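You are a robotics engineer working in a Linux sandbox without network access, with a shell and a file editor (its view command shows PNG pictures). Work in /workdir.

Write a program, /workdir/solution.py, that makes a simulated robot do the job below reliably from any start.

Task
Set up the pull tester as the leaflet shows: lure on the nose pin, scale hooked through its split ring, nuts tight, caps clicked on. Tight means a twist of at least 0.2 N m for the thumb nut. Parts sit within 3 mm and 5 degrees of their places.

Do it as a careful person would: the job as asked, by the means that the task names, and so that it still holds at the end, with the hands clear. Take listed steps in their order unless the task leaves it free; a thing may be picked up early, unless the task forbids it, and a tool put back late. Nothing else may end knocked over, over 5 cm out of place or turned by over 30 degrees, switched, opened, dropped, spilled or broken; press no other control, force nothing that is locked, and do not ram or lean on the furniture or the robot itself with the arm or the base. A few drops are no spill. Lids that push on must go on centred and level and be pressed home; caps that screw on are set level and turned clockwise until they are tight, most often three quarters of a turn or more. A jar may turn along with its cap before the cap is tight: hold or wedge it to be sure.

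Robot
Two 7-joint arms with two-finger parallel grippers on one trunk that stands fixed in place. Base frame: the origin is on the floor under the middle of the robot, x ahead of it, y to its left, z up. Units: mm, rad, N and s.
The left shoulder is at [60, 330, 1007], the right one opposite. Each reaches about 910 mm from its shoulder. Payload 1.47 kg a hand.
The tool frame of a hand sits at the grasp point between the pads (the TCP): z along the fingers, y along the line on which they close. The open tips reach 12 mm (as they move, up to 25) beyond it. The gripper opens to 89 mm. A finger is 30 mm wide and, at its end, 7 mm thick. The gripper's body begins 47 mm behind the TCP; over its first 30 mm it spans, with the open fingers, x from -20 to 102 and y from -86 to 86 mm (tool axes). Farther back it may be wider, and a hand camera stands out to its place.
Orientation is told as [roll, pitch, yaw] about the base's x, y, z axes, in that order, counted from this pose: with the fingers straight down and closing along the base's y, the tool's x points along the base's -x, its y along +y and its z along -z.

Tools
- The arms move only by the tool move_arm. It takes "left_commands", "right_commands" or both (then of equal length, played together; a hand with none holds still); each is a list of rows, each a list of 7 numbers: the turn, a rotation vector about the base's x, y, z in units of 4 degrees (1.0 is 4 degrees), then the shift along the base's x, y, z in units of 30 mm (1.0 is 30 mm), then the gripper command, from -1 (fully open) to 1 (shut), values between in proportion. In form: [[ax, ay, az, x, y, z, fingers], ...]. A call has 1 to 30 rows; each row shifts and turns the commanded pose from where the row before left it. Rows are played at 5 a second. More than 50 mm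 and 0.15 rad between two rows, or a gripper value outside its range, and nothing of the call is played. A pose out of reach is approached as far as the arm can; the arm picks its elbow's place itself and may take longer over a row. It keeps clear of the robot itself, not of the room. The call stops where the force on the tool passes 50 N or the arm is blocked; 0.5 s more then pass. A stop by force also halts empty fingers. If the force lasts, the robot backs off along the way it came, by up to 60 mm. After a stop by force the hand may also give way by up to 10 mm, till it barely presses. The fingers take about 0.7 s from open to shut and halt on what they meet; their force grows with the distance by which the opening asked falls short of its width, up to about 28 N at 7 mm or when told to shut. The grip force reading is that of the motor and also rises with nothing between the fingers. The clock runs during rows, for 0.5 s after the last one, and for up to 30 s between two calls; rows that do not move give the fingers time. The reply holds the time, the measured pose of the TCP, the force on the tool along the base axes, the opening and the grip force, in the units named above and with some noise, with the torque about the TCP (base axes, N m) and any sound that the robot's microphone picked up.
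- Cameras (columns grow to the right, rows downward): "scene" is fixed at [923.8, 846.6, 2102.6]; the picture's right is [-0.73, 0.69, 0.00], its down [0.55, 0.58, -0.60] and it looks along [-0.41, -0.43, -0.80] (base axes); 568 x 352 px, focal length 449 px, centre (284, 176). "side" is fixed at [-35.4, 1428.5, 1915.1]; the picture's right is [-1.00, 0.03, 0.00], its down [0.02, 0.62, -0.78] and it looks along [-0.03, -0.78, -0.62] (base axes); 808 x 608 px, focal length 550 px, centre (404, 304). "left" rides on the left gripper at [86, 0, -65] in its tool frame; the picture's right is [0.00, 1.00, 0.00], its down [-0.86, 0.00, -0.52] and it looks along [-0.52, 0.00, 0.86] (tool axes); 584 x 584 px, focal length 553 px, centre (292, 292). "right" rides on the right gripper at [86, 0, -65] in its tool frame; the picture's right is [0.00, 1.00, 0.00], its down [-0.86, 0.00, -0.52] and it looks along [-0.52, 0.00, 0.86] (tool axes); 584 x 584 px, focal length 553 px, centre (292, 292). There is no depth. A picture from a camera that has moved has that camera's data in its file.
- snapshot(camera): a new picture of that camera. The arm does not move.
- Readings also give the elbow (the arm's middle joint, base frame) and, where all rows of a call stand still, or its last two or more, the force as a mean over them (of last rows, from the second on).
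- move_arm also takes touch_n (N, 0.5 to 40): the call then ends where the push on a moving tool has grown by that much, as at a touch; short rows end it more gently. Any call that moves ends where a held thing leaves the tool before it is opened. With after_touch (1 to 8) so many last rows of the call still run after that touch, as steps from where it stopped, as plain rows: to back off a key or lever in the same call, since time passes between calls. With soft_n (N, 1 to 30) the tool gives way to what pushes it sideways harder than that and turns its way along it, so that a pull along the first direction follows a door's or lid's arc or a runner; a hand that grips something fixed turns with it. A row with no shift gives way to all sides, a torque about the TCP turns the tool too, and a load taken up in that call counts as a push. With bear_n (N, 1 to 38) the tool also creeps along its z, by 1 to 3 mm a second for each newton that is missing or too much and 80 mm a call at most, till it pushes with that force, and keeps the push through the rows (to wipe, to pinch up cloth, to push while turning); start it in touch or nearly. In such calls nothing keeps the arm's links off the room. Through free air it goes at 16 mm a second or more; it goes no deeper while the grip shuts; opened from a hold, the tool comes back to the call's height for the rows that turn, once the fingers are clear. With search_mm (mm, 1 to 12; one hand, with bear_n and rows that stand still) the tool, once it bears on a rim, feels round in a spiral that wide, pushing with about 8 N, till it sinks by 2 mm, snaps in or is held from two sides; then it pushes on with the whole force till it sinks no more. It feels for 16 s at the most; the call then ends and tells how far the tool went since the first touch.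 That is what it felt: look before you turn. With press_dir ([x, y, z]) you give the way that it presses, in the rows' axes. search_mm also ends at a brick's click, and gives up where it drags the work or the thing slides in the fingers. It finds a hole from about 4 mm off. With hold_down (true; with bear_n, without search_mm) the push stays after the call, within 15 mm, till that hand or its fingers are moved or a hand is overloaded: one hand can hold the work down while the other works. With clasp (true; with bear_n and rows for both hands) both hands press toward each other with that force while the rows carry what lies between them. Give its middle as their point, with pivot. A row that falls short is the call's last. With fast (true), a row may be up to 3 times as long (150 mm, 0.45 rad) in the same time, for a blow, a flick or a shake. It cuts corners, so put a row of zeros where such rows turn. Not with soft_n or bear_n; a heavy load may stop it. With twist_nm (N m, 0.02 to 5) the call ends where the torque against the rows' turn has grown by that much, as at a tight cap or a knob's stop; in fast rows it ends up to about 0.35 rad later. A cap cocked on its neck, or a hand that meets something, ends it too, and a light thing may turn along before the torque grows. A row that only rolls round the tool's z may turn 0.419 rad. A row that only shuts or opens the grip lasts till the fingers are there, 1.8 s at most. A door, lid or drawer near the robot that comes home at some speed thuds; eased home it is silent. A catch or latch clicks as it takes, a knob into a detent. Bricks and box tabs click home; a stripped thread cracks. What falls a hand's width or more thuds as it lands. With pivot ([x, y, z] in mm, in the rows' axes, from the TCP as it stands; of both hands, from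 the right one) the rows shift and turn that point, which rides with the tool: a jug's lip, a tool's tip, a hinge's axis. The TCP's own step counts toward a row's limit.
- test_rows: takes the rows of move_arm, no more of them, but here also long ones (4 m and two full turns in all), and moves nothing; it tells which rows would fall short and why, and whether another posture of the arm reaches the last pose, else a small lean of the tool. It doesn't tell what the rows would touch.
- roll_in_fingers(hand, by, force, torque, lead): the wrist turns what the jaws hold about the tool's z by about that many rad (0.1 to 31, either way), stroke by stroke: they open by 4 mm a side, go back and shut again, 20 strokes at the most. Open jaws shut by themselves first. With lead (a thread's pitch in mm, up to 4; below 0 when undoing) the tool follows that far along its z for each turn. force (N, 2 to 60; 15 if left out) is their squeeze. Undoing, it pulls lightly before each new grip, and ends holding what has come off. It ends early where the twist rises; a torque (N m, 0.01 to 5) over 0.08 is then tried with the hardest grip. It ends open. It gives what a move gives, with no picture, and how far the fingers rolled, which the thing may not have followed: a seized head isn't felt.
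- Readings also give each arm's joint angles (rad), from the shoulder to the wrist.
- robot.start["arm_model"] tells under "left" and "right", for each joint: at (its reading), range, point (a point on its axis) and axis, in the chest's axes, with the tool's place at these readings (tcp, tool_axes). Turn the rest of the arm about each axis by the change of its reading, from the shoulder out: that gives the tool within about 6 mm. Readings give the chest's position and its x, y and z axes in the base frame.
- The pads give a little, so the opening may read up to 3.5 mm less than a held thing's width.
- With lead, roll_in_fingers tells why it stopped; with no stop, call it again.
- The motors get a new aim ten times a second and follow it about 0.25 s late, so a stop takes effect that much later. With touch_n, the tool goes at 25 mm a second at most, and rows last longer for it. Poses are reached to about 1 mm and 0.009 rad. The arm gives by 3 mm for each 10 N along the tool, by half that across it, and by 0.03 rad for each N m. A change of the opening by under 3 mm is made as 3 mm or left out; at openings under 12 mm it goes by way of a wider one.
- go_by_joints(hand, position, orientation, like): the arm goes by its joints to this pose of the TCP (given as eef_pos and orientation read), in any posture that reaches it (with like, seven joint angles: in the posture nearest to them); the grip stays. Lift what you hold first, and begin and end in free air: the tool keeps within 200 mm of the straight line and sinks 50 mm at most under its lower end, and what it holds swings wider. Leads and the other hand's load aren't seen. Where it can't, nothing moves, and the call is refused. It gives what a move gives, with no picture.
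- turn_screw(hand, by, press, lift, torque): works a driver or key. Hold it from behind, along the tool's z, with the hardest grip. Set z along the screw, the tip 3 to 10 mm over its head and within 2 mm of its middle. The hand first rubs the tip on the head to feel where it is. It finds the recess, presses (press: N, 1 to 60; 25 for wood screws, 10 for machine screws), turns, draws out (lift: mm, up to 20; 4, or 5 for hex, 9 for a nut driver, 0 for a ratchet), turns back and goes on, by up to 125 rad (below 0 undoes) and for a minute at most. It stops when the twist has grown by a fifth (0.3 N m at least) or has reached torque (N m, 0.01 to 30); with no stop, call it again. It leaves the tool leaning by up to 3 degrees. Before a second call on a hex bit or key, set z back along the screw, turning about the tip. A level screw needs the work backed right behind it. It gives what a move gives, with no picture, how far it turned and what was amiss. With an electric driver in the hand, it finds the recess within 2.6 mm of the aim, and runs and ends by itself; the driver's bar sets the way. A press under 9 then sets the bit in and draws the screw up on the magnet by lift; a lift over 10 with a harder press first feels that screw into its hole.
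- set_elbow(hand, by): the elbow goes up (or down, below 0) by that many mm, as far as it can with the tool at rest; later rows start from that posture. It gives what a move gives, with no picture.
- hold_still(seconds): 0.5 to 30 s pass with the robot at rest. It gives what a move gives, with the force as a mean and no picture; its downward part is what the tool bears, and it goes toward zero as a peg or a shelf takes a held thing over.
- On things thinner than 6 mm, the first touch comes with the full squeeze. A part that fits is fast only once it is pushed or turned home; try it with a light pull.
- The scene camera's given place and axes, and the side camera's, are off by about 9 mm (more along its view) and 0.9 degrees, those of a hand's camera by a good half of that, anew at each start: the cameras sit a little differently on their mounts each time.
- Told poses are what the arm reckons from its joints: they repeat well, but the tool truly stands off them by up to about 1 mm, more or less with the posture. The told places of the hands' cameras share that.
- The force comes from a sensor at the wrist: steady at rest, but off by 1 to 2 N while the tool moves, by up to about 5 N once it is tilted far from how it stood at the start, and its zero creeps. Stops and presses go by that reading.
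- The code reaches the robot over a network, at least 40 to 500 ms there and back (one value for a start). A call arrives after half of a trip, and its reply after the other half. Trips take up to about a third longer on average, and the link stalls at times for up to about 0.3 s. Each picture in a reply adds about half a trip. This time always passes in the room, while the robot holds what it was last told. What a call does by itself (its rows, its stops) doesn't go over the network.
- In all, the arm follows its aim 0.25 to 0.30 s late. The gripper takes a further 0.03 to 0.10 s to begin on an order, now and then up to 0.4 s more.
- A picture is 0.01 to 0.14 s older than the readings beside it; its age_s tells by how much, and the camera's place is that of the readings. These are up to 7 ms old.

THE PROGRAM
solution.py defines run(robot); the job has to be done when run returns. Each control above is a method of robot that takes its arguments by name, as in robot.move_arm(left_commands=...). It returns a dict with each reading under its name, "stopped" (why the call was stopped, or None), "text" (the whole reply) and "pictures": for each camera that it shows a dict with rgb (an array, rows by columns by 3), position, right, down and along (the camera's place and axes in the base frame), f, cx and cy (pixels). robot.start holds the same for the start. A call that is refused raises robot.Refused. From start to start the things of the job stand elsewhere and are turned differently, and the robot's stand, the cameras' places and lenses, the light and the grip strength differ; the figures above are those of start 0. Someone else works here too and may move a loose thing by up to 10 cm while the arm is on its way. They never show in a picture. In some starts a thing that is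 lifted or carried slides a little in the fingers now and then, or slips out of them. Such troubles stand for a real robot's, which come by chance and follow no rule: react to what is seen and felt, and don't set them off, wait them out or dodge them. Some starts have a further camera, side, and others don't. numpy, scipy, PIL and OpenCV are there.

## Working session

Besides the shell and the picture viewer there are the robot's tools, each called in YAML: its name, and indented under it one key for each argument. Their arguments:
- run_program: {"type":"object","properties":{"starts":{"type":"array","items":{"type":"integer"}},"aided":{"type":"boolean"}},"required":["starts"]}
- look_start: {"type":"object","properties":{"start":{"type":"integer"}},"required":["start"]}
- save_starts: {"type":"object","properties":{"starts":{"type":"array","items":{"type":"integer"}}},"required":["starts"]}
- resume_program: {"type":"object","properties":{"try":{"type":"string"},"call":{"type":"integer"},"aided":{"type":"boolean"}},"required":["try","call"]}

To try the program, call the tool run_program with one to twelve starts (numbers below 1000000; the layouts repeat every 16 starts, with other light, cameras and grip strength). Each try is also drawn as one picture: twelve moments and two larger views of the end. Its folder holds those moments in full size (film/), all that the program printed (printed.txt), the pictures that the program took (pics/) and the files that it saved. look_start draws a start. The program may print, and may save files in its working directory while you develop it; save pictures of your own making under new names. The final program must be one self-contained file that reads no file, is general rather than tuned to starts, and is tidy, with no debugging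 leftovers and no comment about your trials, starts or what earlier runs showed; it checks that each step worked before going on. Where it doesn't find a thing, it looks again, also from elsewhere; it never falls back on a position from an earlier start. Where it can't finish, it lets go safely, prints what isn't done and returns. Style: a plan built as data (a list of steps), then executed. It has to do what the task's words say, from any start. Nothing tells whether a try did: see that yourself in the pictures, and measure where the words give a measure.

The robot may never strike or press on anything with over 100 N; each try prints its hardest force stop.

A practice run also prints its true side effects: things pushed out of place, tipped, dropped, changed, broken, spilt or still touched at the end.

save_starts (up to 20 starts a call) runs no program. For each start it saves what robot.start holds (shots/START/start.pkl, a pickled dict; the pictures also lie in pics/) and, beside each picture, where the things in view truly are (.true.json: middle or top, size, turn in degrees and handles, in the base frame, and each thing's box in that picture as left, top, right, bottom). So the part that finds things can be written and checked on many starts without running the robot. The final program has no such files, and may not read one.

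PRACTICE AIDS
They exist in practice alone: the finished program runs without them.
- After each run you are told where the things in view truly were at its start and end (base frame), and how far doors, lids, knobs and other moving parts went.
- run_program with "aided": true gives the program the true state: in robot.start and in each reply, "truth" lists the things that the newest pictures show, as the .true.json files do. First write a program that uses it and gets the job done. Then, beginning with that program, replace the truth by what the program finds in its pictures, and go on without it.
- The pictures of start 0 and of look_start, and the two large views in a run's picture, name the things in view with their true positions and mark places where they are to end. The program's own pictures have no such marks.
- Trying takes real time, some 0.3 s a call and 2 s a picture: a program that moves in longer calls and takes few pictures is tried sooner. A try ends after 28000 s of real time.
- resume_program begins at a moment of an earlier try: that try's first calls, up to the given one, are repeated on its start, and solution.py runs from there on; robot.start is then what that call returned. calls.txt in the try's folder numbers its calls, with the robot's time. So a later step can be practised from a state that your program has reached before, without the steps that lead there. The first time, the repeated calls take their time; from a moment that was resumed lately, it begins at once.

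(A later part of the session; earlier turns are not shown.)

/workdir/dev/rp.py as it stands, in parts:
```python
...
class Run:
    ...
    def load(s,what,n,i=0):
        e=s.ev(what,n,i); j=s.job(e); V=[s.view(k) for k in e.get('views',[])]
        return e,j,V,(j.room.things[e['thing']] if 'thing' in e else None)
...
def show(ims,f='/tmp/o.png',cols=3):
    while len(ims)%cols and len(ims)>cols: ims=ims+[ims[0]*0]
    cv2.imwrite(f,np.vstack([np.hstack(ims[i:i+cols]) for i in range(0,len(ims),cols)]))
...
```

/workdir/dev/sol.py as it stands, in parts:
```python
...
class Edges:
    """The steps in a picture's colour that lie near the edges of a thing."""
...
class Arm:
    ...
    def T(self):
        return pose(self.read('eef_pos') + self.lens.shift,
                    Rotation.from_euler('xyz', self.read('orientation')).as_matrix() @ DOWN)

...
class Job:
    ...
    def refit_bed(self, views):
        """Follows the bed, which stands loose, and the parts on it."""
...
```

```bash
cd /workdir && sed -n 14,75p runs/016_start50/mylog.txt | cut -c1-170; ./dev/x 200 <<'EOF'
r=Run('016_start50',260)
ims=[]
for n in (214,240):
    e,j,V,th=r.load('hand',n); v=V[0]; j.refit_bed(V); im=v.rgb[:,:,::-1].copy()
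    for t,c in ((th,(0,255,0)),(j.room.bed,(0,0,255))):
        E=Edges(v,t,j.room.things,3,False)
        for p in E.pixels: cv2.circle(im,(int(p[0]),int(p[1])),1,c,-1)
    ims.append(im); print(n,cmp(th),j.room.bed.T[:3,3],[ (t['centre'],t['yaw']) for t in D.truth if 'bed' in t['name'] or 'cradle' in t['name']])
e,j,V,th=r.load('refit',[e['state']['n'] for e in r.E if e['what']=='refit' and 150<e['state']['n']<180][-1])
ims.append(V[0].rgb[:,:,::-1])
show(ims)
EOF
```

```text
54 79s 45c lens [array([ 2.3, -2.3,  0.5,  6.8, -2.8, -5.2, -0.5, -0.2, -0. ]), array([-1.6, -0.7, -5.1, -6. ,  2. , -6.9,  0.5,  0.2,  0.1])] bed [755.54  93.63 763.79] 
54 79s 45c  ===== cradle
61 116s 47c  refit cradle at [755.1 375.5 758. ] tilt 0.0 /0 err [ 0.1  0.5 -0. ] dyaw -0 moved 0.5
61 116s 47c  carry left w 56 lean 10>10 tip [-10.3   0.    5.3] last
73 138s 49c  bed moved [-1.2   0.58 -0.01 -0.22] now [754.34  94.21 763.79]
73 138s 49c  load slid [-0.3 -0.3  0.4] [ 0.2 -0.5  0.1] off [ 0.9  0.3 57.3] [-0.5 -0.5  0.3]
77 145s 49c  load slid [-0.  0.  0.] [-0.  -0.1 -0. ] off [-0.3  0.  -0.2] [ 0.  -0.2  0.1]
86 156s 51c  bed moved [ 0.95 -0.57  0.43  0.08] now [755.58  93.76 764.3 ]
86 156s 52c  refit cradle at [755.1 201.  772.4] tilt 0.2 /0 err [1.1 0.  0.4] dyaw 0 moved 0.7
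86 156s 53c  sits? off [-0.6  0.3 -0.4] [0.1 0.2 0.1]
86 156s 53c  ===== lure
93 165s 54c  bed moved [ 0.44 -0.63  0.38  0.51] now [756.02  93.12 764.67]
93 165s 55c  refit lure at [648.5 291.1 758.5] tilt 1.5 /0 err [ 0.5  0.1 -0.5] dyaw -0 moved 0.9
93 165s 56c  carry left w 27.6 lean 1>0 tip [ 0. 23. -2.] last
102 186s 57c    > heard: thud / stopped (left hand): the held thing left the tool; the commanded pose is now the measured one
102 186s 57c  SETBACK the lure slipped out of the fingers
111 196s 58c  bed moved [-0.86  0.38  0.76 -0.38] now [755.16  93.5  765.44]
111 196s 59c  LOST lure [681. 265. 869.]
114 201s 62c  refit lure at [619.6 322.9 759.5] tilt 177.7 /178 err [ 0.6 -0.1  0.5] dyaw 0 moved 136.4
121 211s 64c  refit lure at [619.3 323.1 759.3] tilt 178.4 /178 err [0.3 0.1 0.3] dyaw 0 moved 0.4
121 211s 67c  SETBACK no grasp takes the lure to its place
128 222s 69c  refit lure at [619.  323.3 758.5] tilt 179.3 /178 err [ 0.   0.3 -0.5] dyaw 0 moved 1.0
128 222s 73c  SETBACK no grasp takes the lure to its place
135 233s 75c  refit lure at [618.7 322.8 758.9] tilt 177.3 /178 err [-0.3 -0.2 -0.1] dyaw 0 moved 0.8
135 233s 78c  SHOVE left lean 0 [[573.0, 312.0, 776.0], [607.0, 312.0, 776.0]]
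151 261s 80c  bed moved [-0.71  0.6  -0.01  0.28] now [754.45  94.1  765.43]
151 261s 80c  refit lure at [635.6 324.4 759. ] tilt 178.2 /178 err [-0.4 -0.6 -0. ] dyaw 0 moved 20.5
151 261s 84c  SETBACK no grasp takes the lure to its place
159 275s 86c  bed moved [-0.58 -1.08 -0.22 -0.47] now [753.88  93.02 765.21]
159 275s 87c  refit lure at [635.3 324.4 758.9] tilt 178.8 /178 err [-0.7 -0.6 -0.1] dyaw 0 moved 0.3
159 275s 91c  SETBACK no grasp takes the lure to its place
167 290s 94c  refit lure at [635.4 324.5 758.8] tilt 179.5 /178 err [-0.6 -0.5 -0.2] dyaw 0 moved 0.2
167 290s 97c  SHOVE left lean 0 [[598.0, 313.0, 776.0], [632.0, 313.0, 776.0]]
183 319s 99c  bed moved [-0.28 -0.99 -0.19 -0.45] now [753.58  91.95 764.91]
183 319s 100c  refit lure at [659.  323.3 759. ] tilt 178.7 /178 err [ 0.  -0.7  0. ] dyaw 0 moved 23.9
183 319s 104c  SETBACK no grasp takes the lure to its place
191 334s 106c  bed moved [ 0.31  0.42 -0.18  0.51] now [753.9   92.37 764.72]
191 334s 107c  refit lure at [659.  323.4 758.7] tilt 178.9 /178 err [-0.  -0.6 -0.3] dyaw 0 moved 0.3
191 334s 110c  SETBACK no grasp takes the lure to its place
191 334s 110c  FAILED lure dev: too many setbacks
191 334s 110c  ===== bridge
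199 347s 112c  refit bridge at [574.3 416.5 750.5] tilt 90.0 /90 err [ 0.3 -0.5 -0.5] dyaw 0 moved 0.6
199 347s 122c  carry right w 26.2 lean 40>-50 tip [46.4  1.6 13.1] via [547.  12. 783.] tilt 90
209 377s 124c  REFUSED go_by_joints it found no way there; nothing moved
214 390s 124c  bed moved [-2.2   1.77 -0.22  0.22] now [751.71  94.14 764.5 ]
214 390s 124c  load slid [ 0.2 -0.7 -0.1] [ 0.3 -0.2 -1. ] off [-212.5 -201.9   11.9] [ 46.4 -80.   47.5]
224 405s 127c  refit bridge at [540.7   1.1 782.5] tilt 89.9 /90 err [ 0.7  0.1 -0.5] dyaw 0 moved 0.5
224 405s 128c  carry left w 21.8 lean 60>-30 tip [ 9.9  0.  25. ] last
230 417s 129c  confirm True [ 0.5  0.7 -0. ]
234 428s 129c  REFUSED go_by_joints it found no way there; nothing moved
240 444s 130c  bed moved [ 0.33 -1.06 -0.13 -1.04] now [752.04  93.08 764.37]
240 444s 130c  load slid [ 0.4 -0.  -0.2] [-0.2  0.2  0.2] off [-2.8  1.8 46.5] [0.5 0.3 0.7]
243 454s 130c    > the left tool went since the first touch: [2.5, 0.8, -38.0] / stopped in row 3 (left hand): it sank and bears again, or is held from two sides; the com
245 455s 130c  bed moved [ 3.33  0.36 -0.34  0.78] now [755.38  93.39 764.03]
245 455s 130c  load slid [-0.3 -0.1 -0.2] [ 0.3 -1.7  0. ] off [ 0.6  0.3 -0.4] [ 0.2  0.1 -0.2]
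254 467s 132c  bed moved [-0.19 -0.52  0.28  0.05] now [755.18  92.87 764.31]
254 467s 133c  refit bridge at [755.9 199.9 789.2] tilt 0.5 /0 err [ 0.9 -0.1  0.2] dyaw -1 moved 1.0
254 467s 134c  sits? off [ 0.4 -0.  -0.2] [ 0.4 -0.3 -0.3]
254 467s 134c  ===== far nut
261 477s 138c  refit thumb nut at [565.5 254.1 747.9] tilt 22.8 /22 err [ 0.5  0.1 -1.1] dyaw 0 moved 1.8
261 477s 139c  carry left w 25.5 lean 3>-20 tip [-10.3   0.    9.7] last
273 505s 140c  bed moved [ 0.01  0.66 -0.24  0.25] now [755.19  93.53 764.07]
214 bridge at [540.4   0.6 802.6] tilt 89.9 /89 err [ 1.4  0.6 -0.4] dyaw 0 [751.71  94.14 764.5 ] [([754.0, 201.0, 772.0], -90.0), ([755.0, 93.0, 782.0], -90.0)]
240 bridge at [751.8 201.8 836. ] tilt 0.2 /1 err [ 1.8 -0.2 -0. ] dyaw -0 [752.05  93.08 764.37] [([754.0, 201.0, 772.0], -90.0), ([755.0, 93.0, 782.0], -90.0)]
```

View /tmp/o.png

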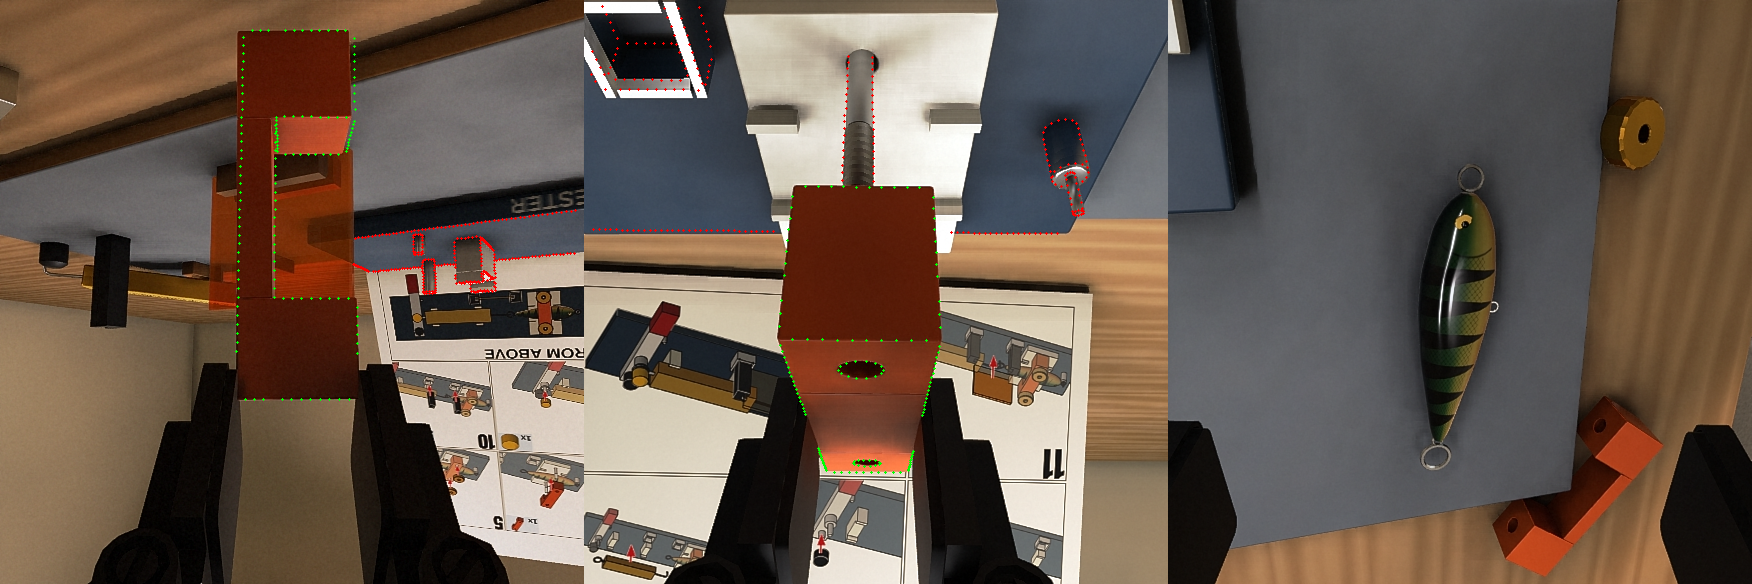

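```bash
cd /workdir; wc -l src/*; ls runs | tail -12; cat src/g_job.py
```

```text
   273 src/a_geom.py
    62 src/b2_hand.py
   198 src/b_parts.py
   206 src/c_vision.py
   419 src/d_search.py
   193 src/e_arm.py
   275 src/f_plan.py
   479 src/g_job.py
  2105 total
015_start40
015_start44
015_start45
015_start48
016_start49
016_start50
016_start51
016_start52
016_start57
016_start59
016_start60
016_start62


# ---------------------------------------------------------------------------
# The job
# ---------------------------------------------------------------------------

class Step:
    """One picture of the leaflet: a part, and its place in the bed's frame.

    entry: how high over its place the part can first touch what it goes onto;
    feel: whether it is felt into its holes;
    lead_in: (shift along y, height over the entry, tilt about x) for a part that goes in with one corner first;
    onto: the earlier steps whose parts a mishap may put out of place before this one is on;
    mates: (earlier step, point) pairs, for a part that goes onto others, however those have come to sit;
    rest: how far above its place it may come to rest, till it is screwed down (by `thread` mm) or pressed home;
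    glide: how far above its place it may be let go, to glide down by itself."""

    def __init__(self, name, kind, place, turn=0.0, entry=0.0, feel=True, lead_in=((0, 1.5, 0), (0, -3, 0)),
                 onto=(), mates=(), rest=0.0, thread=0.0, glide=0.0):
        self.name, self.kind, self.place = name, kind, pose(place, rot(turn * EZ))
        self.entry, self.feel, self.lead_in, self.onto, self.mates = entry, feel, lead_in, onto, mates
        self.rest, self.thread, self.glide, self.clicks = rest, thread, glide, rest > 0 and not thread

    def way(self, side):
        """The last stretch of the part's way, as poses in the frame of its place, each with a pace."""
        lead_in = [(pose((0, side * y, self.entry + z), rot(side * tilt * EX)), SLOW) for y, z, tilt in self.lead_in]
        nearly, home = pose(min(self.thread + 3, self.entry - 3) * EZ), pose((self.thread - 1.5) * EZ)
        return [*lead_in, (nearly, STEADY), (home, SLOW)]


CORNER_FIRST = ((2.5, 6, 0.12), (2.5, 0, 0.12), (-2, 0, 0.12), (-2, -5, 0), (0, -10, 0))
PLAN = [
    Step('cradle', CRADLE, (0, STUD_Y, 0), entry=50),
    Step('lure', LURE, (0, 104, 21), entry=9, feel=False),
    Step('bridge', BRIDGE, (0, STUD_Y, 12), entry=38, onto=['lure']),
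    Step('far nut', NUT, (STUD_X, STUD_Y, 38), entry=12, rest=8, thread=6.4),
    Step('near nut', NUT, (-STUD_X, STUD_Y, 38), entry=12, rest=8, thread=6.4),
    Step('lever', LEVER, PIVOT, turn=0.015, entry=21.5),
    Step('pivot cap', PIVOT_CAP, (*PIVOT[:2], 12), entry=10, rest=5),
    Step('scale', SCALE, (0, -51, 18.2), entry=17, feel=False, onto=['lever']),
    Step('peg cap', PEG_CAP, (0, -130.45, 31), entry=11, rest=5,
         onto=['lever', 'scale'], mates=[('lever', (PEG_X, 0, 0))]),
    Step('left post', POST, (SOCKET_X, SOCKET_YS[0] + 0.3, 0), entry=13),
    Step('right post', POST, (SOCKET_X, SOCKET_YS[1] - 0.3, 0), turn=PI, entry=13),
    Step('guard', GUARD, (SOCKET_X, 22, 14), entry=46, feel=False, lead_in=CORNER_FIRST, glide=16,
         onto=['left post', 'right post'], mates=[('left post', (0, -4, 0)), ('right post', (0, -4, 0))]),
]
STEPS = {step.name: step for step in PLAN}
PLAN += [STEPS['lever'], STEPS['scale']]        # these two can still shift, so they get a last look
SEARCH_ORDER = (CRADLE, SCALE, LEVER, BRIDGE, LURE, GUARD, POST, NUT, PEG_CAP, PIVOT_CAP)
SWEEPS = [np.array(shift, float) for shift in ((0, 0, 0), (-50, 70, -30), (30, -70, -60))]
TRIES = 25


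class Job:
    def __init__(self, robot):
        readings = dict(robot.start)
        self.arms = [Arm(robot, name, readings) for name in ('left', 'right')]
        self.troubles = (Setback, robot.Refused)
        self.room, self.parts = None, {}
        self.fitted = set()         # the steps that have been seen done
        self.bed_lost = False       # whether a view has not shown the bed where it was taken to be
        self.unseen = []            # the kinds of part that the last sweep did not find
        self.random = np.random.default_rng(0)

    # -- looking

    def ground(self, without=None):
        return Ground(self.room.table, self.room.without(without)) if self.room else Ground(TABLE_HEIGHT, [])

    def use(self, arm):
        for other in self.arms:
            if other is not arm:
                other.park(self.ground())
        return arm

    def view_from(self, arm, T):
        if arm.opening < WIDEST:
            arm.fingers(WIDEST)
        self.use(arm).travel(T, self.ground())
        return arm.look()

    def sweep(self, shift):
        """Pictures of the whole table from above."""
        views = []
        for arm in self.arms:
            for x, y in ((620, 490), (700, 350), (620, 210), (700, 70)):
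                eye = np.array([x, y * arm.side, TABLE_HEIGHT + 450]) + shift
                T = facing(eye, eye + (15, 0.1 * eye[1], -450), EX)
                if np.isfinite(arm.strain(T)):
                    views.append(self.view_from(arm, T))
        return views

    def close_views(self, target, distance, count, taken=(), arms=None, rolled=0.0, without=None):
        views = list(taken)
        for _ in range(count):
            grounds = self.ground(), self.ground(without)
            views.append(self.view_from(*choose_view(arms or self.arms, target, distance, *grounds, views, rolled)))
        return views

    def survey(self):
        """Finds board, bed and leaflet, learns how the hands' cameras sit, and finds the parts."""
        views = []
        for shift in SWEEPS:
            views += self.sweep(shift)
            found = find_board(views)
            if found is not None:
                break
        else:
            raise Setback('the board is not to be seen')
        board, bed = Thing(BOARD, found), Thing(BED, found @ pose(BED_ON_BOARD))
        calibrate(views, [board, bed], ROUGH[:2], 1)
        for arm in self.arms:
            arm.lens.grey = board_grey([view for view in views if view.lens is arm.lens], board, bed)
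        self.room = Room(board, bed)
        self.room.add_leaflet(views)
        close = []
        for arm in self.arms[::-1]:
            close += self.close_views(apply(bed.T, (0, 70 * arm.side, 5)), 245, 4, arms=[arm], rolled=3)
        calibrate(views + close, [board, bed], ROUGH + FINE, 6)
        self.room.level()
        for view in views:
            view.colours = None
        self.room.chart_table(views)
        self.gather(views)

    def missing(self):
        kinds = [step.kind for step in STEPS.values()]
        for thing in self.room.things:
            if thing.kind in kinds:
                kinds.remove(thing.kind)
        return sorted(kinds, key=SEARCH_ORDER.index)

    def gather(self, views, middle=WORKSPACE[0], half=WORKSPACE[1], phantoms=()):
        """Adds the missing parts that these views show, but none where a phantom was taken for one."""
        for kind in self.missing():
            thing = Search(kind, views, self.room, self.room.things + list(phantoms)).find(middle, half)
            if thing:
                self.room.things.append(thing)

    def refit_bed(self, views):
        """Follows the bed, which stands loose, and the parts on it."""
        bed = self.room.bed
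        if np.mean([view.inside(view.project(apply(bed.T, bed.shape.skin))).mean() for view in views]) < 0.1:
            return
        for _ in range(8):
            before = bed.T
            fit(views, {bed: [0.8, 0.8, 0.1, 1e-4, 1e-4, 0.005]}, self.room.things, ROUGH + FINE)
            self.room.move_bed(bed.T)
            if norm(offset(before, bed.T) * (1, 1, 1, 0, 0, 150)) < 1:
                break
        borne, due = support(views, bed, self.room.things)
        self.bed_lost |= borne < 0.37 * due - 15

    def find_bed(self):
        """Seeks the bed anew, round the place where it was."""
        views, room = self.sweep(SWEEPS[0]), self.room
        starts = shifted(room.bed.T, [(x, y, 0) for x, y in itertools.product((-60, 0, 60), repeat=2)])
        found = Search(BED, views, room, [room.board]).climb(starts, 20, 0.1, 0, 12)[0]
        room.move_bed(shifted(found, (room.bed.T - found)[2, 3] * EZ))
        self.refit_bed(views)
        self.bed_lost = False

    def refit(self, thing, views, middle, half):
        """Brings a part's pose up to date, and tells whether the views show it."""
        level = math.inf if thing.home is None else thing.home[2, 3] + 1
        search = Search(thing.kind, views, self.room, self.room.without(thing), level)
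        found = search.find(middle, half, [thing.T] if search.weigh(thing.T)[2] > 0.3 else [])
        if found:
            thing.T, thing.views = found.T, views
        return bool(found)

    def inspect(self, thing):
        """Looks closely at a part and at what lies round it; a part that is no longer there is forgotten."""
        middle, distance = thing.middle, max(205, 2.5 * norm(thing.shape.hull - thing.kind.middle).max())
        views = self.close_views(middle, distance, 2, without=thing)
        self.refit_bed(views)
        if self.bed_lost:
            self.find_bed()
        if not self.refit(thing, views, middle, (50, 50)):
            views = self.close_views(middle, 330, 1, views, without=thing)
            if not self.refit(thing, views, middle, (150, 150)):
                self.room.things.remove(thing)
            return False
        for other in self.room.loose():
            if other is not thing and norm(other.middle - middle) < 130 + other.shape.radius:
                self.recheck(other, views)
        self.gather(views, middle, (170, 170))
        return norm(thing.middle - middle) < 45

    def recheck(self, thing, views):
        """Forgets a part if these views show its spot, and not the part."""
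        search = Search(thing.kind, views, self.room, self.room.without(thing))
        if search.weigh(thing.T)[2] > 0.7:
            again = search.sharpen(thing.T, ROUGH + FINE, thing.kind.leaning(thing.T) < 0.04)
            if not search.likely(again):
                self.room.things.remove(thing)
            elif not thing.views:
                thing.T = again.T

    def locate(self, step):
        """The part for this step, seen closely just now."""
        sweeps, phantoms = SWEEPS[1:] + SWEEPS, []
        for _ in range(12):
            if self.parts.get(step.name) not in self.room.things:
                goal = apply(self.room.bed.T, step.place[:3, 3])
                self.parts[step.name] = min((thing for thing in self.room.loose() if thing.kind is step.kind),
                                            key=lambda thing: norm(thing.middle - goal), default=None)
            thing = self.parts[step.name]
            if sweeps and (not thing or any(kind not in self.unseen for kind in self.missing())):
                self.gather(self.sweep(sweeps.pop(0)), phantoms=phantoms[1:])
                self.unseen = self.missing()
            elif thing and self.inspect(thing):
                return thing
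            elif thing and thing not in self.room.things:
                phantoms.append(thing)
        raise Impasse(f'the {step.kind.name} is not to be found')

    def check_load(self, arm):
        """Sees where the bed is, and how the part sits in the fingers."""
        view, thing = arm.look(), arm.held
        thing.T = view.tool @ arm.grip
        thing.T = find_in_hand(view, thing, self.room.without(thing))
        self.refit_bed([view])
        arm.grip = inv(view.tool) @ thing.T
        thing.T = arm.T @ arm.grip

    # -- places

    def place(self, step, T=None):
        """Where the part is to end; of its turns that are all the same, the one nearest to T."""
        goal = self.room.bed.T @ step.place
        if step.mates:
            meant = np.array([apply(self.room.bed.T @ STEPS[name].place, point) for name, point in step.mates])
            actual = np.array([apply(self.parts[name].T, point) for name, point in step.mates])
            if len(meant) > 1:
                goal = turned(goal, swing(meant[1] - meant[0], actual[1] - actual[0]) * EZ, goal[:3, 3])
            goal = shifted(goal, (actual - meant).mean(0) * (1, 1, 0))
        if T is None:
            return goal
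        if step.kind.round:
            D = inv(goal) @ T
            return goal @ pose(R=rot(math.atan2(D[1, 0] - D[0, 1], D[0, 0] + D[1, 1]) * EZ))
        return max(goal @ step.kind.spins, key=lambda spun: (spun * T)[:3, :3].sum())

    def sits(self, thing, step, proud=0.0, slack=1.0):
        """Whether the part is in its place, or at most so many mm above it."""
        goal, centre = self.place(step, thing.T), (thing.shape.hull.max(0) + thing.shape.hull.min(0)) / 2
        shift = apply(thing.T, centre) - apply(goal, centre)
        turn = offset(goal, thing.T)[3:] * ((1, 0.4, 1) if thing.kind is LURE else 1)
        return norm(shift[:2]) < 2.3 * slack and -4 < shift[2] < proud + 1.5 * slack and norm(turn) < 0.07 * slack

    # -- handling

    def rise(self, arm):
        clear = shifted(arm.T, 25 * (EZ if arm.held else approach(arm.T)))
        arm.move((clear, STEADY), (arm.above(clear, self.room.table), QUICK / 2))

    def descend(self, arm, T, height):
        """Goes over a pose of the tool and down to this height above it, or as far as open fingers have room."""
        hover, ground = arm.raised(T, height), self.ground(arm.held)
        if not arm.held:
            hover = arm.raised(hover, max(0, 8 - ground.gap(apply(hover, np.vstack(hand_points(0, WIDEST))), 6)))
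        self.use(arm).travel(arm.above(hover, self.room.table), ground)
        arm.move((hover, QUICK), touch_n=6)

    def pick(self, thing, carry):
        arm, thing.T = carry.arm, carry.start
        relative = inv(carry.start) @ carry.tool
        tips = apply(carry.tool, hand_outline(carry.width, carry.width)[:16])[:, 2].min()
        self.descend(arm, shifted(carry.tool, 20 * approach(carry.tool)),
                     max(apply(thing.T, thing.shape.hull)[:, 2].max() - tips, 10))
        view = arm.look()
        if not confirm(thing, view, self.room):
            raise Setback(f'the {thing.kind.name} is no longer where it was')
        tool = thing.T @ relative
        if np.ptp(apply(thing.T, thing.shape.hull)[:, 2]) < 5:
            tool = shifted(tool, -EZ)       # so that the fingertips brush the ground as they shut
        arm.fingers(carry.width + 2 * SLACK)
        arm.follow([(shifted(tool, 20 * approach(tool)), STEADY), (shifted(tool, 4 * approach(tool)), STEADY),
                    (tool, SLOW)], touch_n=5)
        if norm(arm.T[:3, 3] - tool[:3, 3]) > 2.5:
            raise Miss(f'the fingers did not get round the {thing.kind.name}')
        arm.fingers(0)
        if not -4 < arm.read('gripper_width') - carry.width < 2.5:
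            arm.fingers(carry.width + 2 * SLACK)
            raise Miss(f'the fingers did not close on the {thing.kind.name}')
        slid = offset(np.eye(4), inv(arm.T) @ thing.T @ carry.grasp) * (1, 0, 1, 0, 1, 0)
        arm.held, arm.grip = thing, stepped(np.eye(4), slid) @ inv(carry.grasp)

    def let_go(self, arm, width):
        arm.held = None
        arm.fingers(width + 2 * SLACK)

    def set_down(self, arm, T):
        self.descend(arm, T @ inv(arm.grip), 20)
        self.check_load(arm)
        tool = T @ inv(arm.grip)
        arm.follow([(shifted(tool, 15 * EZ), STEADY), (shifted(tool, 4 * EZ), STEADY), (shifted(tool, -3 * EZ), SLOW)],
                   touch_n=3)
        if arm.T[2, 3] > tool[2, 3] + 6:
            raise Setback(f'something lies where the {arm.held.kind.name} was to be set down')

    def seat(self, arm, step, end):
        thing = arm.held
        self.descend(arm, end @ inv(arm.grip), step.entry + 8)
        for attempt in range(4):
            self.check_load(arm)
            if self.bed_lost:
                raise Setback('the bed is no longer where it was')
            aside = 0.5 * attempt * self.random.normal(size=3) * (1, 1, 0)
            place, tool = (shifted(T, aside) for T in (self.place(step), self.place(step, thing.T) @ inv(arm.grip)))
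            far_off = norm(arm.T[:2, 3] - tool[:2, 3]) > 5
            arm.move((shifted(tool, (step.entry + 5) * EZ), STEADY), touch_n=6)
            if far_off:
                continue
            arm.follow([(place @ T @ inv(place) @ tool, pace) for T, pace in step.way((-1) ** attempt)], touch_n=4)
            if step.feel and arm.T[2, 3] > tool[2, 3] + max(step.rest - 1, 1):
                arm.stay(3, bear_n=8, search_mm=4, press_dir=[0, 0, -1])
            arm.stay()
            self.check_load(arm)
            if self.sits(thing, step, step.rest + step.glide, 1.4) or arm.snapped:
                return
            arm.move((shifted(arm.T, (tool[2, 3] + step.entry + 8 - arm.T[2, 3]) * EZ), STEADY))
        raise Setback(f'the {step.name} does not go into its place')

    def plan(self, thing, step, doubt, focuses):
        """A carry toward the part's place; the more doubt there is, the more it may differ from the last one."""
        grasps = Grasps(step.kind)
        goal = Station(self.arms, step.kind, self.place(step), self.ground(thing), step.entry + 8)
        return plan_carry(self.arms, thing, goal, self.room, norm(grasps.spot[:, :2]) / 12 * step.feel,
                          doubt * self.random.random((len(self.arms), len(grasps.T))),
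                          [focus + doubt * self.random.normal(size=2) * (15, 50) for focus in focuses])

    def bring(self, thing, step, doubt):
        """Carries the part to its place, or to the next stopover on the way there."""
        carry = self.plan(thing, step, doubt, FOCUSES)
        arm, arm.snapped = carry.arm, False
        try:
            self.pick(thing, carry)
            self.rise(arm)
            if carry.last:
                self.seat(arm, step, carry.end)
            else:
                self.set_down(arm, carry.end)
        except self.troubles:
            self.put_back(arm, carry.start)
            raise
        finally:
            self.let_go(arm, carry.width)
            self.rise(arm)
            thing.caught = step.clicks and arm.snapped

    def put_back(self, arm, T):
        """Sets down what the hand holds where it came from, or failing that, on what is under it."""
        try:
            if arm.held:
                self.rise(arm)
                self.set_down(arm, T)
        except self.troubles:
            if arm.held:
                arm.follow([(shifted(arm.T, (self.room.table - arm.T[2, 3]) * EZ), STEADY)], touch_n=4)

    def slide(self, thing, step, doubt):
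        """Puts a fitted part that has shifted back in its place, without lifting it."""
        carry = self.plan(thing, step, doubt, [])
        arm = carry.arm
        try:
            self.pick(thing, carry)
            tool = self.place(step, thing.T) @ inv(arm.grip)
            arm.follow([(shifted(tool, (arm.T[2, 3] - tool[2, 3]) * EZ), SLOW)], touch_n=4)
        finally:
            self.let_go(arm, carry.width)
            self.rise(arm)

    def shove(self, thing):
        """Pushes a part that can't be gripped where it lies out into the open."""
        arm, (first, last) = choose_shove(self.arms, thing, self.room, self.random)
        self.descend(arm, first, 45)
        try:
            arm.fingers(0)
            arm.follow([(first, STEADY)], touch_n=4)
            arm.follow([(shifted(last, (arm.T[2, 3] - first[2, 3]) * EZ), STEADY)], touch_n=5)
        finally:
            self.rise(arm)

    def screw(self, nut, step):
        """Turns the nut down till it resists or should be down, pulls it tight, and measures the twist it bears."""
        place = self.place(step)
        twister = Twister(self.arms, place, self.ground(nut))
        arm, turned_by = twister.arm, 0
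        due = (nut.T[2, 3] - place[2, 3] + 1) / PITCH * 2 * PI
        self.descend(arm, twister.tool(0), 35)
        try:
            arm.fingers(twister.width + 2 * SLACK)
            arm.move((twister.tool(0), STEADY), touch_n=6)
            nut.caught = True
            while turned_by < (step.thread / PITCH + 4) * 2 * PI:
                angle, resisted = twister.stroke(twister.span, TIGHT)
                turned_by += max(angle, 1.5)
                if resisted or turned_by > due:
                    twister.stroke(1.6, 2 * TIGHT)
                    if twister.test() > TIGHT:
                        nut.fast = True
                        return
                    due = turned_by + 2 * PI
            raise Setback(f'the {step.name} does not get tight')
        finally:
            self.let_go(arm, twister.width)
            self.rise(arm)

    def press(self, cap, step):
        """Pushes a cap home with the ends of the shut fingers. One that takes two pushes silently was home before."""
        top = apply(cap.T, cap.shape.hull[:, 2].max() * EZ)
        cost, arm, (tool,) = rate_pushes(self.arms, top[None], [self.ground(cap)])
        if np.isinf(cost):
            raise Setback(f'no hand can press the {step.name}')
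        self.descend(arm, tool, 20)
        try:
            arm.snapped = False
            arm.fingers(0)
            arm.follow([(shifted(tool, 4 * EZ), STEADY), (shifted(tool, -6 * EZ), SLOW)], touch_n=4)
            arm.stay(12, bear_n=26, press_dir=[0, 0, -1])
        finally:
            self.rise(arm)
        cap.caught, cap.fast = True, arm.snapped or cap.caught

    def carry_out(self, step):
        """Looks at the step's part and does the next thing that it needs, till a look shows that it needs nothing."""
        doubt, misses, shaken = 0, 0, False
        for _ in range(TRIES):
            try:
                thing = self.locate(step)
                if norm(thing.middle - apply(self.place(step), step.kind.middle)) > 15:
                    thing.home, thing.caught, thing.fast = None, False, False
                if thing.caught or self.sits(thing, step, step.rest):
                    if thing.fast or not step.rest:
                        thing.home = inv(self.room.bed.T) @ thing.T
                        self.fitted.add(step.name)
                        return
                    (self.press if step.clicks else self.screw)(thing, step)
                elif step.name in self.fitted and self.sits(thing, step, slack=6):
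                    self.slide(thing, step, doubt)
                elif shaken and step.onto:
                    for name in step.onto:
                        self.carry_out(STEPS[name])
                elif misses == 2:
                    self.shove(thing)
                else:
                    thing.home = None
                    self.bring(thing, step, doubt)
                misses, shaken = 0, False
            except self.troubles as trouble:
                print(f'{step.name}: {trouble}')
                doubt = min(doubt + (not isinstance(trouble, Slip)), 3)
                misses = misses + 1 if isinstance(trouble, Miss) else 0
                shaken = not misses
        raise Impasse(f'the {step.name} could not be fitted')

    def finish(self):
        """Takes the hands away."""
        for arm in self.arms:
            try:
                arm.park(self.ground())
            except self.troubles as trouble:
                print(f'The {arm.name} hand is not parked: {trouble}')


def run(robot):
    job, left = Job(robot), list(PLAN)
    try:
        job.survey()
        while left:
            job.carry_out(left[0])
            left.pop(0)
    except (Impasse, *job.troubles) as reason:
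        print(f'Stopped: {reason}.')
    job.finish()
    print('Not done: ' + ', '.join(step.name for step in left) if left else 'The pull tester is set up.')
```

```bash
cd /workdir; cat src/e_arm.py
```

```text
# ---------------------------------------------------------------------------
# The arms
# ---------------------------------------------------------------------------

class Setback(Exception):
    """Something did not go as it should; the step is taken up again from a new look."""


class Miss(Setback):
    """The fingers can't get hold of the part as it lies."""


class Slip(Setback):
    """The part has left the fingers."""


class Impasse(Exception):
    """The job can't go on."""


DOWN = np.diag([-1.0, 1.0, -1.0])
SHOULDER = (60, 330, 0)
LINKS = np.array([(0, 0, 0), (0, 0, 293), (52.5, 0, 0), (-77.5, 0, 342.5), (0, 0, 0), (-76, 0, 97), (0, 0, 149.8)])
REACH = 642.0               # of the wrist from the shoulder
STEEPEST = 1.1              # lean of the tool
CARRY_HEIGHT = 115.0        # over the table, for the lowest point of a hand and its load
QUICK, STEADY, SLOW = 40.0, 5.0, 1.5      # mm in a row


class Arm:
    def __init__(self, robot, name, readings):
        self.robot, self.name, self.readings = robot, name, readings
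        self.side = 1 if name == 'left' else -1
        self.shoulder = readings['chest position'] + np.multiply(SHOULDER, (1, self.side, 1))
        self.lens = Lens()
        self.opening, self.parked, self.snapped = WIDEST, False, False
        self.held = self.grip = None        # the thing in the fingers, and its pose in the tool's frame

    # -- geometry, for postures with the elbow straight up

    def joints(self, T):
        """The joint angles for these poses of the tool, and the wrist's distance from the shoulder."""
        upper, fore = LINKS[1] + LINKS[2], LINKS[3]
        a, b, z = norm(upper), norm(fore), T[..., :3, 2]
        flange = T[..., :3, 3] - (LINKS[5] + LINKS[6])[2] * z - self.shoulder
        along = unit(flange)
        for _ in range(8):
            aside = unit(dot(along, z)[..., None] * z - along)
            wrist = flange - LINKS[5, 0] * aside
            span = np.clip(norm(wrist), 100, a + b - 0.01)
            heading, slope = np.arctan2(wrist[..., 1], wrist[..., 0]), np.arccos(unit(wrist)[..., 2])
            lift = slope - np.arccos((a * a + span ** 2 - b * b) / (2 * a * span)) - math.atan2(upper[0], upper[2])
            drop = slope + np.arccos((b * b + span ** 2 - a * a) / (2 * b * span)) - math.atan2(fore[0], fore[2])
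            along = np.stack([np.sin(drop) * np.cos(heading), np.sin(drop) * np.sin(heading), np.cos(drop)], -1)
        elbow = np.stack([-np.sin(heading), np.cos(heading), 0 * heading], -1)
        bend, x = np.cross(z, aside), T[..., :3, 0]
        twist = np.arctan2(dot(np.cross(elbow, bend), along), dot(elbow, bend))
        roll = np.arctan2(dot(np.cross(x, aside), z), -dot(aside, x))
        return np.stack([-self.side * heading, lift, 0 * lift, drop - lift, -self.side * twist,
                         np.arccos(np.clip(dot(along, z), -1, 1)), -self.side * roll], -1), norm(wrist)

    def tool(self, joints):
        T = pose(self.shoulder)
        for i, link in enumerate(LINKS):
            T = T @ pose(R=rot(joints[..., i, None] * (EY if i % 2 else -self.side * EZ))) @ pose(link)
        return T @ pose(R=rot(PI * EZ))

    def strain(self, T):
        """A cost for each pose of the tool: it grows near the arm's limits and is infinite beyond them."""
        q, span = self.joints(T)
        left = np.min([(REACH - span) / 30, (span - 260) / 60, (2.85 - np.abs(q[..., 6])) / 0.4,
                       (q[..., 5] - 0.25) / 0.25, (2.6 - q[..., 5]) / 0.3, (1.9 - np.abs(q[..., 4])) / 0.5], axis=0)
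        return np.where(left > 0, np.maximum(1 - left, 0), np.inf)

    def raised(self, T, rise):
        """That pose so much higher, and drawn in toward the shoulder as far as the reach needs it."""
        T = shifted(T, rise * EZ)
        for _ in range(40):
            if self.joints(T)[1] > REACH:
                T = shifted(T, 3 * unit((self.shoulder - T[:3, 3]) * (1, 1, 0)))
        return T

    def outline(self):
        """Points on the hand and on its load, in the tool's frame."""
        load = [apply(self.grip, self.held.shape.skin)] if self.held else []
        return np.vstack([hand_outline(18, round(self.read('gripper_width') / 10 + 0.4) * 10)] + load)

    def above(self, T, table):
        return self.raised(T, max(0.0, table + CARRY_HEIGHT - apply(T, self.outline())[:, 2].min()))

    # -- readings

    def read(self, what):
        return np.array(self.readings[f'{self.name}_{what}'], float)

    @property
    def T(self):
        return pose(self.read('eef_pos') + self.lens.shift,
                    Rotation.from_euler('xyz', self.read('orientation')).as_matrix() @ DOWN)

    def listen(self, reply):
        self.snapped |= 'snap' in reply['text'].partition('heard')[2]
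        return reply

    def look(self):
        picture = self.listen(self.robot.snapshot(camera=self.name))['pictures'][self.name]
        return View(picture, self.lens, self.lens.tool(picture, self.read('eef_pos')), self.read('gripper_width'))

    # -- moves

    def call(self, control, **arguments):
        """Runs a control, and tells whether it was stopped."""
        self.parked = False
        self.readings.update(self.listen(control(**arguments)))
        if self.held:
            self.held.T = self.T @ self.grip
            if self.read('gripper_width') < min(hold[1] for hold in self.held.kind.holds) * 0.5:
                thing, self.held = self.held, None
                raise Slip(f'the {thing.kind.name} slipped out of the fingers')
        return bool(self.readings['stopped'])

    def play(self, poses, **options):
        """Plays one row for each pose, and tells whether they were stopped."""
        grip = 1 - 2 * self.opening / WIDEST
        rows = [np.round([*rotvec(B[:3, :3] @ A[:3, :3].T) / math.radians(4), *(B - A)[:3, 3] / 30, grip], 5).tolist()
                for A, B in itertools.pairwise([self.T, *poses])]
        return any(self.call(self.robot.move_arm, **{f'{self.name}_commands': rows[i:i + 30]}, **options)
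                   for i in range(0, len(rows), 30))

    def stay(self, rows=1, **options):
        return self.play([self.T] * rows, **options)

    def follow(self, legs, **options):
        """Goes in straight lines through (pose, mm in a row) pairs, and tells whether it was stopped."""
        poses, at = [], self.T
        for T, pace in legs:
            turn, shift = rotvec(T[:3, :3] @ at[:3, :3].T), T[:3, 3] - at[:3, 3]
            count = math.ceil(max(norm(shift) / pace, norm(turn) / min(0.14, pace / 50), 0.1))
            poses += [pose(at[:3, 3] + share * shift, rot(share * turn) @ at[:3, :3])
                      for share in np.arange(1, count + 1) / count]
            at = T
        return self.play(poses, **options)

    def move(self, *legs, **options):
        if self.follow(legs, **options):
            raise Setback('the hand met something on its way')

    def fingers(self, opening):
        self.opening = min(opening, WIDEST)
        self.stay()

    def hazard(self, route, ground):
        """The lack of room for the hand and its load, summed along the way, as the joints turn from pose to pose."""
        ends = np.vstack([self.read('joint angles'), self.joints(np.array(route))[0]])
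        points = apply(self.tool(np.linspace(ends[:-1], ends[1:], 20)), self.outline())
        lack = 15 - np.minimum(ground.gap(points, 20), points[..., 2].min(-1) - ground.table - 75)
        return (np.maximum(lack[1:], 0) * norm(np.diff(points, axis=0)).max(-1)).sum() / 30

    def travel(self, T, ground):
        """Goes there through free air: straight, or else by way of higher poses."""
        def detours(T):
            return [], [self.raised(T, 60)], [self.raised(shifted(T, -120 * EX * (T[0, 3] > 500)), 130)]

        least, best = self.hazard([T], ground), []
        for lift, first, last in itertools.product((0, 0.2, 0.4), detours(self.T), detours(T)):
            line = np.linspace(*self.joints(np.array([[self.T, *first][-1], [*last, T][0]]))[0], 5)[1:-1]
            stops = first + (list(self.tool(line - lift * np.eye(7)[1])) if lift else []) + last
            if 0 < 3 * len(stops) < least and np.isfinite(self.strain(np.array(stops))).all():
                cost = self.hazard([*stops, T], ground) + 3 * len(stops)
                least, best = min((least, best), (cost, stops), key=operator.itemgetter(0))
        for stop in (*best, T):
            self.swing_to(stop)
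        self.stay()

    def swing_to(self, T):
        """Turns the joints evenly till the tool has this pose."""
        joints, angles = self.joints(T)[0], Rotation.from_matrix(T[:3, :3] @ DOWN).as_euler('xyz')
        try:
            stopped = self.call(self.robot.go_by_joints, hand=self.name, position=(T[:3, 3] - self.lens.shift).tolist(),
                                orientation=angles.tolist(), like=joints.tolist())
        except self.robot.Refused:
            count = 2 + int(np.abs(joints - self.read('joint angles')).max() / 0.1)
            way = self.tool(np.linspace(self.read('joint angles'), joints, count))[1:-1]
            stopped = self.follow([(stop, QUICK) for stop in (*way, T)])
        if stopped:
            raise Setback('the arm was stopped on its way')

    def park(self, ground):
        if not self.parked:
            self.travel(pose(self.shoulder + (330, 60 * self.side, 80), rot(PI * EZ) @ DOWN), ground)
            self.parked = True
```

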